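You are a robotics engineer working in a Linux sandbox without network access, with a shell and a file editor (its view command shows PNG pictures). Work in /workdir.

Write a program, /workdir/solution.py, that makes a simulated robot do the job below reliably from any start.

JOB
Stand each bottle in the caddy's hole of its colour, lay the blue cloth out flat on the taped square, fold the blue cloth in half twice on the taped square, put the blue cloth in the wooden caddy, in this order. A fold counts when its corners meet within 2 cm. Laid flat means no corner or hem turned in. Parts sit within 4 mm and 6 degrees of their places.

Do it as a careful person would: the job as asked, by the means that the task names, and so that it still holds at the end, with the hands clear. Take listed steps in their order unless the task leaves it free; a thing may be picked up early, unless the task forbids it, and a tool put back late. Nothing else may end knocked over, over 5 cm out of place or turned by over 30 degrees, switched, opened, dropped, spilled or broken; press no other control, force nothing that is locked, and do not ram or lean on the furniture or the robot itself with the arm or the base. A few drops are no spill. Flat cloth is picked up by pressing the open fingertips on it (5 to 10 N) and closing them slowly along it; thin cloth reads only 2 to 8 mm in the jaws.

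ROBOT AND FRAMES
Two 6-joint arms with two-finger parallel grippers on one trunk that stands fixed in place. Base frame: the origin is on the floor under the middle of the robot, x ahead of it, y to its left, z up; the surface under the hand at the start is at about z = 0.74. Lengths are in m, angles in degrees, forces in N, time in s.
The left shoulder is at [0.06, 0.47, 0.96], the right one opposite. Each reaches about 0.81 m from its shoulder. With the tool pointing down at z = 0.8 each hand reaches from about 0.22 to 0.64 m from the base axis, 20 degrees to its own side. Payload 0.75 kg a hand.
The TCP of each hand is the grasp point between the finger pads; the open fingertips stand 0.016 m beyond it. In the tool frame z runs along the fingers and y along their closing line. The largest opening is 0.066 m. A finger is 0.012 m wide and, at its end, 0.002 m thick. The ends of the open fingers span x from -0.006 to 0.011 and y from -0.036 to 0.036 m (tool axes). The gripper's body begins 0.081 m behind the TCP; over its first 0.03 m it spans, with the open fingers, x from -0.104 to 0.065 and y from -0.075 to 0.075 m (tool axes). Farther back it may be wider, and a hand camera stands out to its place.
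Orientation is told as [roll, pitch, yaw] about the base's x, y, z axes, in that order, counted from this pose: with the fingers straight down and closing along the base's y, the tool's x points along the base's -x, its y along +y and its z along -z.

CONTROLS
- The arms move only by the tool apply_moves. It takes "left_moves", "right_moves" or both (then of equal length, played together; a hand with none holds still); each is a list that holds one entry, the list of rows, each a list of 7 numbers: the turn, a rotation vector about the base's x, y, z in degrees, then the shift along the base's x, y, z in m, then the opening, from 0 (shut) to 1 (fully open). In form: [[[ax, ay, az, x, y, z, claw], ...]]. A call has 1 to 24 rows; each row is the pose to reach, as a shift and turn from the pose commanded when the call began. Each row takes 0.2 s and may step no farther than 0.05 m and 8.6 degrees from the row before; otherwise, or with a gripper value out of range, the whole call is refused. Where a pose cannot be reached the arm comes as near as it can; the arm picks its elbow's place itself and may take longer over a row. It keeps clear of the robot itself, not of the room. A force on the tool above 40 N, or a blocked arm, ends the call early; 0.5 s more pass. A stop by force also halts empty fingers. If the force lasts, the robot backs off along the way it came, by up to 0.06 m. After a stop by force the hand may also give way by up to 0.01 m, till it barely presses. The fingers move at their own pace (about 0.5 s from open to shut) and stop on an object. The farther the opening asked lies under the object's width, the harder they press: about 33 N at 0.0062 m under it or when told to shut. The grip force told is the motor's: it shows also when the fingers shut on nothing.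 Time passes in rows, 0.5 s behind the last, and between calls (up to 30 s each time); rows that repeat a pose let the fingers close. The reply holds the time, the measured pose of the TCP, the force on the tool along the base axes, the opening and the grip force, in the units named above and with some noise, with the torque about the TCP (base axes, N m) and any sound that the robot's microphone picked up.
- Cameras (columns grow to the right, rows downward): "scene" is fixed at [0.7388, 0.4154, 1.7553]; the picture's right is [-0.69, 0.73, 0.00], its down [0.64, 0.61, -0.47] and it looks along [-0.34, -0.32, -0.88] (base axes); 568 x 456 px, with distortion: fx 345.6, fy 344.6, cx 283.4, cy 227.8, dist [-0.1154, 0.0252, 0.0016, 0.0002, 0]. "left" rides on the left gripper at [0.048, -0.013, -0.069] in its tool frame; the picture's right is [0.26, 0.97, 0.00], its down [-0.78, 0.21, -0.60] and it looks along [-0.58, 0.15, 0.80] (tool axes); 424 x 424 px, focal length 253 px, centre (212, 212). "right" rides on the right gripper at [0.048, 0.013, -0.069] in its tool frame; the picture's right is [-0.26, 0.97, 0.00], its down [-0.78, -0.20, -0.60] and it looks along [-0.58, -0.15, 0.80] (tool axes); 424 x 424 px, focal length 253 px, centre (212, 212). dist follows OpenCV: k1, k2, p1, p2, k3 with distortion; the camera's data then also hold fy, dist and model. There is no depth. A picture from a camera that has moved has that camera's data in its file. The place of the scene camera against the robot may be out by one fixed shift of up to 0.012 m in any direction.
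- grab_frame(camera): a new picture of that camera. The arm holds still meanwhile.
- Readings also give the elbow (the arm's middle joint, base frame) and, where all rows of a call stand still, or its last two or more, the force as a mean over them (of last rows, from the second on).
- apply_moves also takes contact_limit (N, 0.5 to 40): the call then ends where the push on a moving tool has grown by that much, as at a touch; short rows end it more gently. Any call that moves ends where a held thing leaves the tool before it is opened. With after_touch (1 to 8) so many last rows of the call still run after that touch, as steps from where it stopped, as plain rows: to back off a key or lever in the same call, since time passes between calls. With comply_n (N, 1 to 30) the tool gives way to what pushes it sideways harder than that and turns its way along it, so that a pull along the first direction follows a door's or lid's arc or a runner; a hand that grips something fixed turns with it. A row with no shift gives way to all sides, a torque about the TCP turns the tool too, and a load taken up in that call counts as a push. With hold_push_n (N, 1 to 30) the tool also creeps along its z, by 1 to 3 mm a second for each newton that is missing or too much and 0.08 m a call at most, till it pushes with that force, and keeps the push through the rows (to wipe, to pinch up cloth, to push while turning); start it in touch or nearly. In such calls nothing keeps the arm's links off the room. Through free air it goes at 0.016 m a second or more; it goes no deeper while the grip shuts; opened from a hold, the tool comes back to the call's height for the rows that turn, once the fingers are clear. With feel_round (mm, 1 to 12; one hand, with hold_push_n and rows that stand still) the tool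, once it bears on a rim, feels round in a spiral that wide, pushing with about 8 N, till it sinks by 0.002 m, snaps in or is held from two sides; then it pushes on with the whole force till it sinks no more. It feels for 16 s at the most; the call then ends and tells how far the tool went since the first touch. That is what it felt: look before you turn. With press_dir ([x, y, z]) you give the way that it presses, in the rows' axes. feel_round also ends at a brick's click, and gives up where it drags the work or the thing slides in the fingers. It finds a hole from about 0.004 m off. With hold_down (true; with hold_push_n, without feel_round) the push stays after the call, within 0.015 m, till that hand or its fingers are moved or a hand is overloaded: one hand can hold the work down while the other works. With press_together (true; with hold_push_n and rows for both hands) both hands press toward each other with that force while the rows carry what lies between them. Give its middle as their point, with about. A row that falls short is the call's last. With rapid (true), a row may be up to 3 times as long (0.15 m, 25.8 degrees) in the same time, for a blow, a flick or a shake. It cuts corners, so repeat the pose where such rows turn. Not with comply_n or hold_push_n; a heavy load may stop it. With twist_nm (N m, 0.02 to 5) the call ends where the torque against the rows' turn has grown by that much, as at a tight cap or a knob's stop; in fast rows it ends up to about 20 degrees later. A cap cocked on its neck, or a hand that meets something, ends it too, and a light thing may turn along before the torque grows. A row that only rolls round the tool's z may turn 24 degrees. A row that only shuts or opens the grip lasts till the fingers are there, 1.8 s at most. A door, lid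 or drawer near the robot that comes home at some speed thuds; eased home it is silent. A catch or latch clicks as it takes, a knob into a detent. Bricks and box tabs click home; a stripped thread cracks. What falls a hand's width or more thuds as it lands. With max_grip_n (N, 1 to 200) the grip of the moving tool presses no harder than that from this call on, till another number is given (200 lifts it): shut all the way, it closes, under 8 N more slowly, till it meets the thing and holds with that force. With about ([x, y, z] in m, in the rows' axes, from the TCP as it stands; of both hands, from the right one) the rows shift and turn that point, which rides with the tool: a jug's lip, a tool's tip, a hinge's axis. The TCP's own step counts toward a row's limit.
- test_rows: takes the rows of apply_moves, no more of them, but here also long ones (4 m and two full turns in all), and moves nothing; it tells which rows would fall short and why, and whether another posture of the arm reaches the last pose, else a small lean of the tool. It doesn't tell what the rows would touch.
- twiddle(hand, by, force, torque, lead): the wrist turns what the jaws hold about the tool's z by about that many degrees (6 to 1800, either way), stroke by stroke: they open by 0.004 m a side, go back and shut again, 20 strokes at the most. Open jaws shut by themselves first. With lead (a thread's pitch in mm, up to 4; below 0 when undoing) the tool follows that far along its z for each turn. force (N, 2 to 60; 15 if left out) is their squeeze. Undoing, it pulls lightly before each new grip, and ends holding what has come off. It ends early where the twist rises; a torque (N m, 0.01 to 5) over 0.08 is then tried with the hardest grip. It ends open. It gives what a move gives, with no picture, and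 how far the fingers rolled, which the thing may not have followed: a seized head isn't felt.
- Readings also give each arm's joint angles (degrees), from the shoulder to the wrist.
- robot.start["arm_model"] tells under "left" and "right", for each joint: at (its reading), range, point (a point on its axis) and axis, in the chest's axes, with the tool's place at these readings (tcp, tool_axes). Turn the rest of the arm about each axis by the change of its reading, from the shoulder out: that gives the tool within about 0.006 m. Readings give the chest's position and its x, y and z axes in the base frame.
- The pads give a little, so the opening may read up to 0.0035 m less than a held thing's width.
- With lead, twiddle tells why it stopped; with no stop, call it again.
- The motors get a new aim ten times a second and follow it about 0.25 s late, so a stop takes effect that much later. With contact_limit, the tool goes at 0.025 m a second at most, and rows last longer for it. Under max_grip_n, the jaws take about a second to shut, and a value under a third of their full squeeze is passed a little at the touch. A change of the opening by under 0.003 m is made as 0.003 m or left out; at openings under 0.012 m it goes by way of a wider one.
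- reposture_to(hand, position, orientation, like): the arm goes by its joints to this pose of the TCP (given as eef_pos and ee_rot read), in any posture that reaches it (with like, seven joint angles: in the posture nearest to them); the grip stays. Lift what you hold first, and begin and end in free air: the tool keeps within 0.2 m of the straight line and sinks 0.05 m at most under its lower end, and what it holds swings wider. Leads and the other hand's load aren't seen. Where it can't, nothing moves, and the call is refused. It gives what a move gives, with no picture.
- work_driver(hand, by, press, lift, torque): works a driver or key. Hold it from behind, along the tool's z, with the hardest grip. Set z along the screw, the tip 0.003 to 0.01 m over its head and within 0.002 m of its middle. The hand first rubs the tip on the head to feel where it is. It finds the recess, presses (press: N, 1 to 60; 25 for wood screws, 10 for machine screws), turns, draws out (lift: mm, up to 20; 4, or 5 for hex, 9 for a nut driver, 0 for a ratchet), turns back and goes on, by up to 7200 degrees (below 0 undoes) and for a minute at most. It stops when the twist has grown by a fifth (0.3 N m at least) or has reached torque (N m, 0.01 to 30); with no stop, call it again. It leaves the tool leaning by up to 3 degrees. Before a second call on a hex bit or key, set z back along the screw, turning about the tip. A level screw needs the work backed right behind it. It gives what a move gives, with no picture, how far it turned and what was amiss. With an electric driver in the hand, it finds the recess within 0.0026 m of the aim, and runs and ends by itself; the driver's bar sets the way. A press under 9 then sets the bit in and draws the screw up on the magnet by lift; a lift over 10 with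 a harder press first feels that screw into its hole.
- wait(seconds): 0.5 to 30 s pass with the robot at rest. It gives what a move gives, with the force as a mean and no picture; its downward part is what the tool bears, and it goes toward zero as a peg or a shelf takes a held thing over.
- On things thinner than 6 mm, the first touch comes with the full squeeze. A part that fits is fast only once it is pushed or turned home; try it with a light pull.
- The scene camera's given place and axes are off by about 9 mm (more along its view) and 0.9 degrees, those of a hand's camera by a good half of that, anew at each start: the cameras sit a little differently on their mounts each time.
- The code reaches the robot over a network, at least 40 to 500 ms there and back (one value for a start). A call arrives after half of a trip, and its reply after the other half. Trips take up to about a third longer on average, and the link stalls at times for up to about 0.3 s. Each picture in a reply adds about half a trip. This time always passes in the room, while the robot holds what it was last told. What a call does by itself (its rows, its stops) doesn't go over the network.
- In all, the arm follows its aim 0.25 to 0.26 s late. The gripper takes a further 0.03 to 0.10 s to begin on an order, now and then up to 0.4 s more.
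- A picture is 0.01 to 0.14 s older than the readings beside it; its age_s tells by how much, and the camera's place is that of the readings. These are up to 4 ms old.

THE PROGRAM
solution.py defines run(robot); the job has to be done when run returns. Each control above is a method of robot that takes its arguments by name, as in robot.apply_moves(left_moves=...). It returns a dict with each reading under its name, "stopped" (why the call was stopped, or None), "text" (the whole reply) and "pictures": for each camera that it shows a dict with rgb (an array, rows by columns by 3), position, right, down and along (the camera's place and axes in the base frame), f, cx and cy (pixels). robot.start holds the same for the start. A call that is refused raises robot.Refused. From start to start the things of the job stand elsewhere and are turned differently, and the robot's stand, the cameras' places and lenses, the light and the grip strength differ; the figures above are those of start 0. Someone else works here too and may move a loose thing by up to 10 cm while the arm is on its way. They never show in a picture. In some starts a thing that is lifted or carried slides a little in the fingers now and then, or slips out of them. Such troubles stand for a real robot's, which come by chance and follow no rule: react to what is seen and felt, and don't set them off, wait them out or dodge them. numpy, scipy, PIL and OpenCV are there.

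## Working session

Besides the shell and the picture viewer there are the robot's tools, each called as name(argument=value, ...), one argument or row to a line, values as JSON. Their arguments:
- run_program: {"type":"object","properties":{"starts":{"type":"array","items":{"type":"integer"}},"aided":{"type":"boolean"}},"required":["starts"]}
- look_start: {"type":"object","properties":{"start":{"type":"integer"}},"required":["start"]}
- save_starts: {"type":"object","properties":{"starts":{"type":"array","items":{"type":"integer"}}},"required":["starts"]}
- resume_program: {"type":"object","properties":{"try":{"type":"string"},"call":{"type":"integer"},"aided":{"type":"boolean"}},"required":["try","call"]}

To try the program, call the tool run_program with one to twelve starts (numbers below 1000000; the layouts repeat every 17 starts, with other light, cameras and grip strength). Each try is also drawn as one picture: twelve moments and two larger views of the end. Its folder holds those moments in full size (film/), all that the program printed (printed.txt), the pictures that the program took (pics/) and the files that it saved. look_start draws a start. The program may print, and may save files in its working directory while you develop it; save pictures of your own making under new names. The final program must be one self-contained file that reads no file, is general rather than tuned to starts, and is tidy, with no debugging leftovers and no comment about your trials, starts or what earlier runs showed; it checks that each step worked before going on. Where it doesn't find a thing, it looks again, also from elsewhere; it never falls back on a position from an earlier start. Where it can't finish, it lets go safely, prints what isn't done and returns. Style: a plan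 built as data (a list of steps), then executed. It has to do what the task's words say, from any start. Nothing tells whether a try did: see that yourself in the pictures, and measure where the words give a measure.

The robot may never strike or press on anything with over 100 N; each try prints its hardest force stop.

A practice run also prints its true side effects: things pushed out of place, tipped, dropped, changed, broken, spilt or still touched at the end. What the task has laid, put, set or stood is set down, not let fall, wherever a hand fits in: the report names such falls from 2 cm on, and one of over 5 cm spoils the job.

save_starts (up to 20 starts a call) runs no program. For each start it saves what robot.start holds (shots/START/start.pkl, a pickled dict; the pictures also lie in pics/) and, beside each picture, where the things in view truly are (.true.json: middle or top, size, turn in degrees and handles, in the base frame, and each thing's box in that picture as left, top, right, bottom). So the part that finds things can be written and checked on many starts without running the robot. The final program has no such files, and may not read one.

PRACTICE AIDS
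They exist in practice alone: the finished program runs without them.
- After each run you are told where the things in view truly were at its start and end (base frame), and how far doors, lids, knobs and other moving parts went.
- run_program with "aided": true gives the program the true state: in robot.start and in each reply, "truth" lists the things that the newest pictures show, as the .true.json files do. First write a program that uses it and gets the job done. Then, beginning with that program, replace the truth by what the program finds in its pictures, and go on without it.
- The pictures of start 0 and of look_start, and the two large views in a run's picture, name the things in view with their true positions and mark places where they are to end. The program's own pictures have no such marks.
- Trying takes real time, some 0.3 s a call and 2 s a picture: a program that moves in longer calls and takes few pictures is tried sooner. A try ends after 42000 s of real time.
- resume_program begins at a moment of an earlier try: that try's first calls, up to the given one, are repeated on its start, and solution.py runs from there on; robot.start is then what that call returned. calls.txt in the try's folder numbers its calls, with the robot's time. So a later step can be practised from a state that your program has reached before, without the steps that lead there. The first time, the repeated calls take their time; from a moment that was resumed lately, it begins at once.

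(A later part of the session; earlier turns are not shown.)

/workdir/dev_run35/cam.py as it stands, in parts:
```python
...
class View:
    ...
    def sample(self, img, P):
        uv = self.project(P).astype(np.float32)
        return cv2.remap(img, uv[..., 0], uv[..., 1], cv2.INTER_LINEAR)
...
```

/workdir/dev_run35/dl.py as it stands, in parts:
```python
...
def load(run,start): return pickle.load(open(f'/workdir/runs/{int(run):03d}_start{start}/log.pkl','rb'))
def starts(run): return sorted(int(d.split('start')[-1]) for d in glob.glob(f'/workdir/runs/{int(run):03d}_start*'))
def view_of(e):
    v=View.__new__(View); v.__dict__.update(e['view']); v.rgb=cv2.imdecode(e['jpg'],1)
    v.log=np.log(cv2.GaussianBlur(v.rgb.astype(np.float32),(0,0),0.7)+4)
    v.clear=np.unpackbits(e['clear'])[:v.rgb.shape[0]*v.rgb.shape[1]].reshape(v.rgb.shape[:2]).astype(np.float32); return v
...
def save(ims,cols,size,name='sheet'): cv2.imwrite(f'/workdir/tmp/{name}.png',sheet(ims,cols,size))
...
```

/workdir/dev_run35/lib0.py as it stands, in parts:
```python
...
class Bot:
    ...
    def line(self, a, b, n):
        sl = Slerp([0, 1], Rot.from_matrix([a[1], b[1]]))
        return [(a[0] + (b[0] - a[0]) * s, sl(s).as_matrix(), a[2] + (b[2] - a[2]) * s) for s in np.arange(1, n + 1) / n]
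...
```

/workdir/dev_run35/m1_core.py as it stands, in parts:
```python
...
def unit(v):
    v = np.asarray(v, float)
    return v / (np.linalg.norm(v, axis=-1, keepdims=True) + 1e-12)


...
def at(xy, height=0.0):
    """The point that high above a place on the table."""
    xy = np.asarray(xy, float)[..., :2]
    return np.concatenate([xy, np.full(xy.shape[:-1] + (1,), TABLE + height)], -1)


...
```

```bash
cd /workdir/dev; python3 - <<'E'
import json
R=[json.loads(l) for l in open('/workdir/tmp/probes.jsonl')]
print(len(R),R[0])
E
sed -n 1,73p e15.py | cut -c1-220 | head -60
```

```text
3 {'s': 0.04133104197808255, 'width': 0.04010628514627726, 'inset': 0.014330552710570581, 'lean': 15, 'force': 3.0, 'rows': 12, 'roll': 0.0, 'sweep': 1, 'deep': False, 'p0': {'n': 139, 'C': [[-64.7, 127.5, 740.0], [-64.7, 127.5, 740.0], [-165.8, -122.8, 740.0], [-165.8, -122.8, 740.0]], 'p': [-87.9, 37.59, 740.28], 'R': [[-0.897, 0.3744, 0.2348], [0.3639, 0.9272, -0.0885], [-0.2509, 0.0061, -0.968]], 'op': 0.04010628514627726, 'grip': 0.0, 'F': [0.0, 0.0, 3.983783850154474], 'T': [0, 0, 0]}, 'p1': {'n': 141, 'C': [[-64.7, 127.5, 740.0], [-64.7, 127.5, 740.0], [-165.8, -122.8, 740.0], [-165.8, -122.8, 740.0]], 'p': [-91.83, 32.42, 740.28], 'R': [[-0.8998, 0.3706, 0.2305], [0.3626, 0.9287, -0.0779], [-0.2429, 0.0135, -0.97]], 'op': 0.02210628514627726, 'grip': 0.0, 'F': [0.0, 0.0, 4.465635760924933], 'T': [0, 0, 0]}, 'p3': {'n': 143, 'C': [[-64.7, 127.5, 740.0], [-64.7, 127.5, 740.0], [-165.8, -122.8, 740.0], [-165.8, -122.8, 740.0]], 'p': [-87.42, 36.84, 763.77], 'R': [[-0.8966, 0.3739, 0.2372], [0.3624, 0.9275, -0.0921], [-0.2544, 0.0034, -0.9671]], 'op': 0.04010628514627726, 'grip': 0.0, 'F': [0, 0, 0], 'T': [0, 0, 0]}, 'a': [0.3746065934152184, 0.9271838545650706]}
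import json
def probe(cloth, order, rng, out):
    rig, arm = cloth.rig, cloth.arms["left"]
    C = lambda: SPY.cloth()[order]          # LT, LB, RB, RT
    c = C()
    a = unit((c[0] + c[1] - c[2] - c[3])[:2]); way = along(heading(a) - 90)
    for _ in range(50):
        k = dict(s=rng.choice([-1, 1]) * rng.uniform(0.03, 0.072), width=rng.uniform(0.039, 0.066), inset=rng.uniform(0.014, 0.034), lean=int(rng.choice([0, 15, 30])),
                 force=float(rng.choice([3, 7, 12, 18])), rows=int(rng.choice([1, 3, 6, 12])), roll=float(rng.choice([-1, 0, 0, 1])), sweep=int(rng.choice([-1, 0, 0, 0, 1])), deep=bool(rng.random() < 0.25))
        share = 0.5 + k["s"] / dist(c[0], c[3])
        top, bottom = (c[3] + share * (c[0] - c[3]))[:2], (c[2] + share * (c[1] - c[2]))[:2]
        edge = top + max(0.0, (bottom - top) @ way) * way
        p = RidgePinch(arm, edge, -way, (k["inset"], k["width"]), heading(way), k["lean"], 2)
        p.R = tilted(p.R, heading(a), k["roll"])
        if arm.reaches(at(p.place), p.R) and p.shape[p.shape[:, 2] < TABLE + 0.11, 0].min() > -0.243:
            break
    else:
        raise Trouble("no probe")
    def goal(height=0.0, stroke=0.0, push=0.0):
        return dict(left=to(at(p.place - k["sweep"] * stroke / 2 * a, LAYER + height), p.R, (p.opening - stroke) / JAW, push))
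    def note(tag):
        rig.look("left", tag)
        k[tag] = dict(n=SPY.n, C=np.round(C() * 1000, 1).tolist(), p=np.round(arm.pose()[0] * 1000, 2).tolist(), R=np.round(arm.pose()[1], 4).tolist(), op=arm.opening, grip=arm.grip, F=arm.force.tolist(), T=list(SPY.last
    rig.move(leg(0.03, **goal(0.02)), leg(0.01, **goal(0.007)))
    rig.settle(["left"], 0.003)
    rig.move(leg(**goal()), leg(rows=2, **goal(push=k["force"])), leg(rows=2, **goal(push=k["force"])), free=False)
    note("p0")
    stroke = 0.018
    cloth.move(leg(rows=k["rows"], **goal(0, stroke, k["force"])), leg(rows=2, **goal(0, stroke, k["force"])), free=False, max_grip_n=200)
    note("p1")
    if k["deep"]:
        cloth.move(leg(rows=k["rows"], **goal(0, 2 * stroke - 0.004, k["force"])), leg(rows=2, **goal(0, 2 * stroke - 0.004, k["force"])), free=False)
        note("p2")
    cloth.move(leg(rows=k["rows"] * (1 + k["deep"]), **goal(push=k["force"])), leg(rows=2, **goal(push=k["force"])), leg(0.015, **goal(0.025)), free=False)
    note("p3")
    k["a"] = a.tolist()
    print(json.dumps(k, default=float), file=out, flush=True)
    c = C()
    return max(dist(c[0, :2], c[1, :2]), dist(c[2, :2], c[3, :2]))

@harness
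def run(robot):
    t0 = time.time()
    TUNE.update(pics=False, loose=0.012, hem_forces=[7.0, 10.0], force=[7.0, 13.0], ridge=[0, 0, 1], bite=[0.034, 0.044])
    rig, mishaps = Rig(robot), (Trouble, robot.Refused)
    plan, rng, out = make_plan(rig), np.random.default_rng(START), open("probes.jsonl", "w")
    bottles, cloth = plan[1].is_done.__self__, plan[2].is_done.__self__
    limit = 4300
    in_time = lambda: time.time() - t0 < limit
    execute(plan[:1], mishaps, in_time)
    bottles.all_stand()
    rig.rest()
    if execute(plan[2:4], mishaps, lambda: time.time() - t0 < limit - 600):
        return
    A = np.array([e for e in SPY.log if e["n"] <= SPY.fold_at][-1]["truth"]["blue cloth"].get("own_corners", 0)) - SPY.origin
    near, far = np.argsort(A[:, 0])[:2], np.argsort(A[:, 0])[2:]
    near, far = near[np.argsort(-A[near, 1])], far[np.argsort(-A[far, 1])]
    order = [near[0], far[0], far[1], near[1]]
    rig.move(leg(right=resting("right")), leg(left=to(at([-0.09, 0], 0.1), tool(-22, 15))))
    for i in range(3 if os.environ.get("V") else 30):
```

```bash
cd /workdir/dev; cat > t79.py <<'E'
from dl import *
import json
rows=[]
for s in starts(34):
    f=f'/workdir/runs/034_start{s}/probes.jsonl'
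    P=[json.loads(l) for l in open(f)] if os.path.exists(f) else []
    if not P: continue
    L={e['n']:e for e in load(34,s)}
    for k in P:
        if k['width']>float(sys.argv[1]) and k['width']<float(sys.argv[2]) and k['lean']>=15:
            for t in sys.argv[3].split(','):
                if t not in k: continue
                e=L[k[t]['n']]; im=cv2.imdecode(e['jpg'],1)[90:290,100:320]
                im=cv2.resize(im,None,fx=3,fy=3,interpolation=cv2.INTER_CUBIC)[::-1,::-1,::-1].copy()
                cv2.putText(im,f"{s} {t} w{k['width']*1000:.0f}>{k[t]['op']*1000:.0f} i{k['inset']*1000:.0f} F{k['force']:.0f} l{k['lean']}",(10,40),0,1.2,(0,0,255),2); rows.append(im)
print(len(rows)); save(rows[:30],6,320)
E
python3 t79.py 0.056 0.07 p1,p2
```

```text
32
```

View /workdir/tmp/sheet.png

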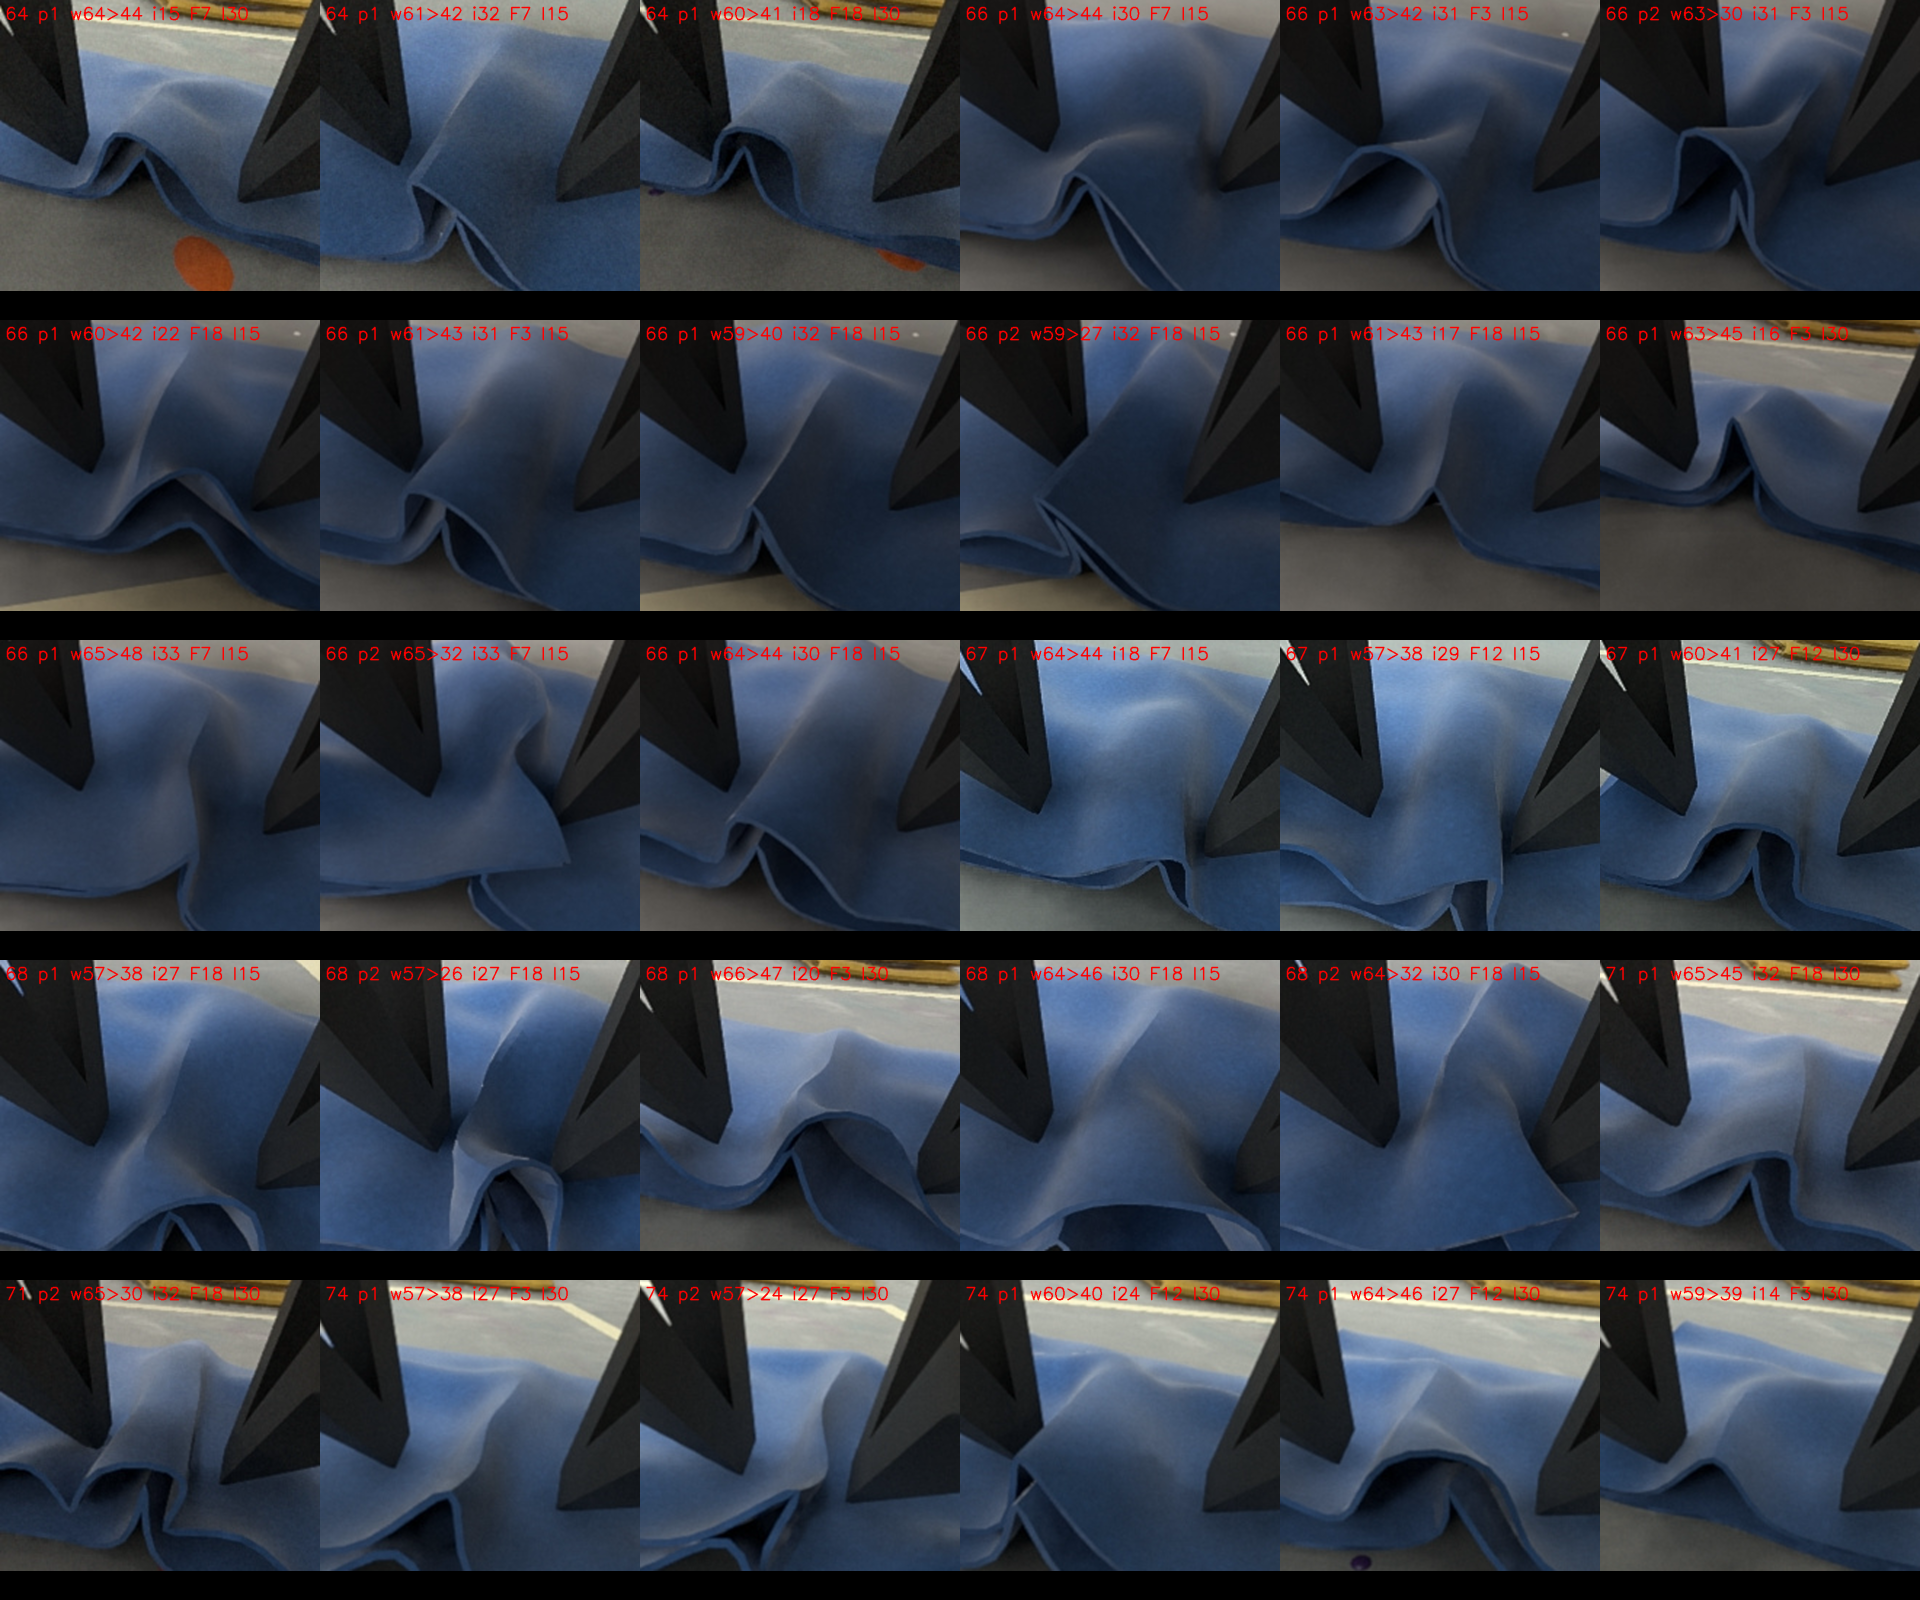

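```bash
cd /workdir/dev; cat > t80.py <<'E'
from dl import *
ims=[]
for s,ns in ((76,(765,)),(86,(780,)),(81,(520,)),(77,(526,)),(84,(684,)),(85,(850,))):
    L=load(35,s)
    es=[e for e in L if e['tag']=='hover' and e['cam']=='left' and e['n']<=ns[0]]
    e=es[-1]; v=view_of(e); p,R,_=e['hands']['left']
    w=unit(R[:2,1]); u=np.array([-w[1],w[0]])
    g=np.arange(-0.06,0.06,0.0002); P=p[:2]+g[:,None,None]*u+g[None,:,None]*w
    im=v.sample(v.rgb,at(P,0.004)).astype(np.float32)
    gr=np.log(im[...,2]+4); hp=cv2.GaussianBlur(gr,(0,0),4)-cv2.GaussianBlur(gr,(0,0),40)
    im=np.clip(128+hp*600,0,255).astype(np.uint8); im=cv2.cvtColor(im,cv2.COLOR_GRAY2BGR)
    for k in range(0,600,50): cv2.line(im,(k,0),(k,12),(0,0,255),1); cv2.line(im,(0,k),(12,k),(0,0,255),1)
    ims.append(im)
save(ims,3,600)
E
python3 t80.py
```

```text
(no output)
```

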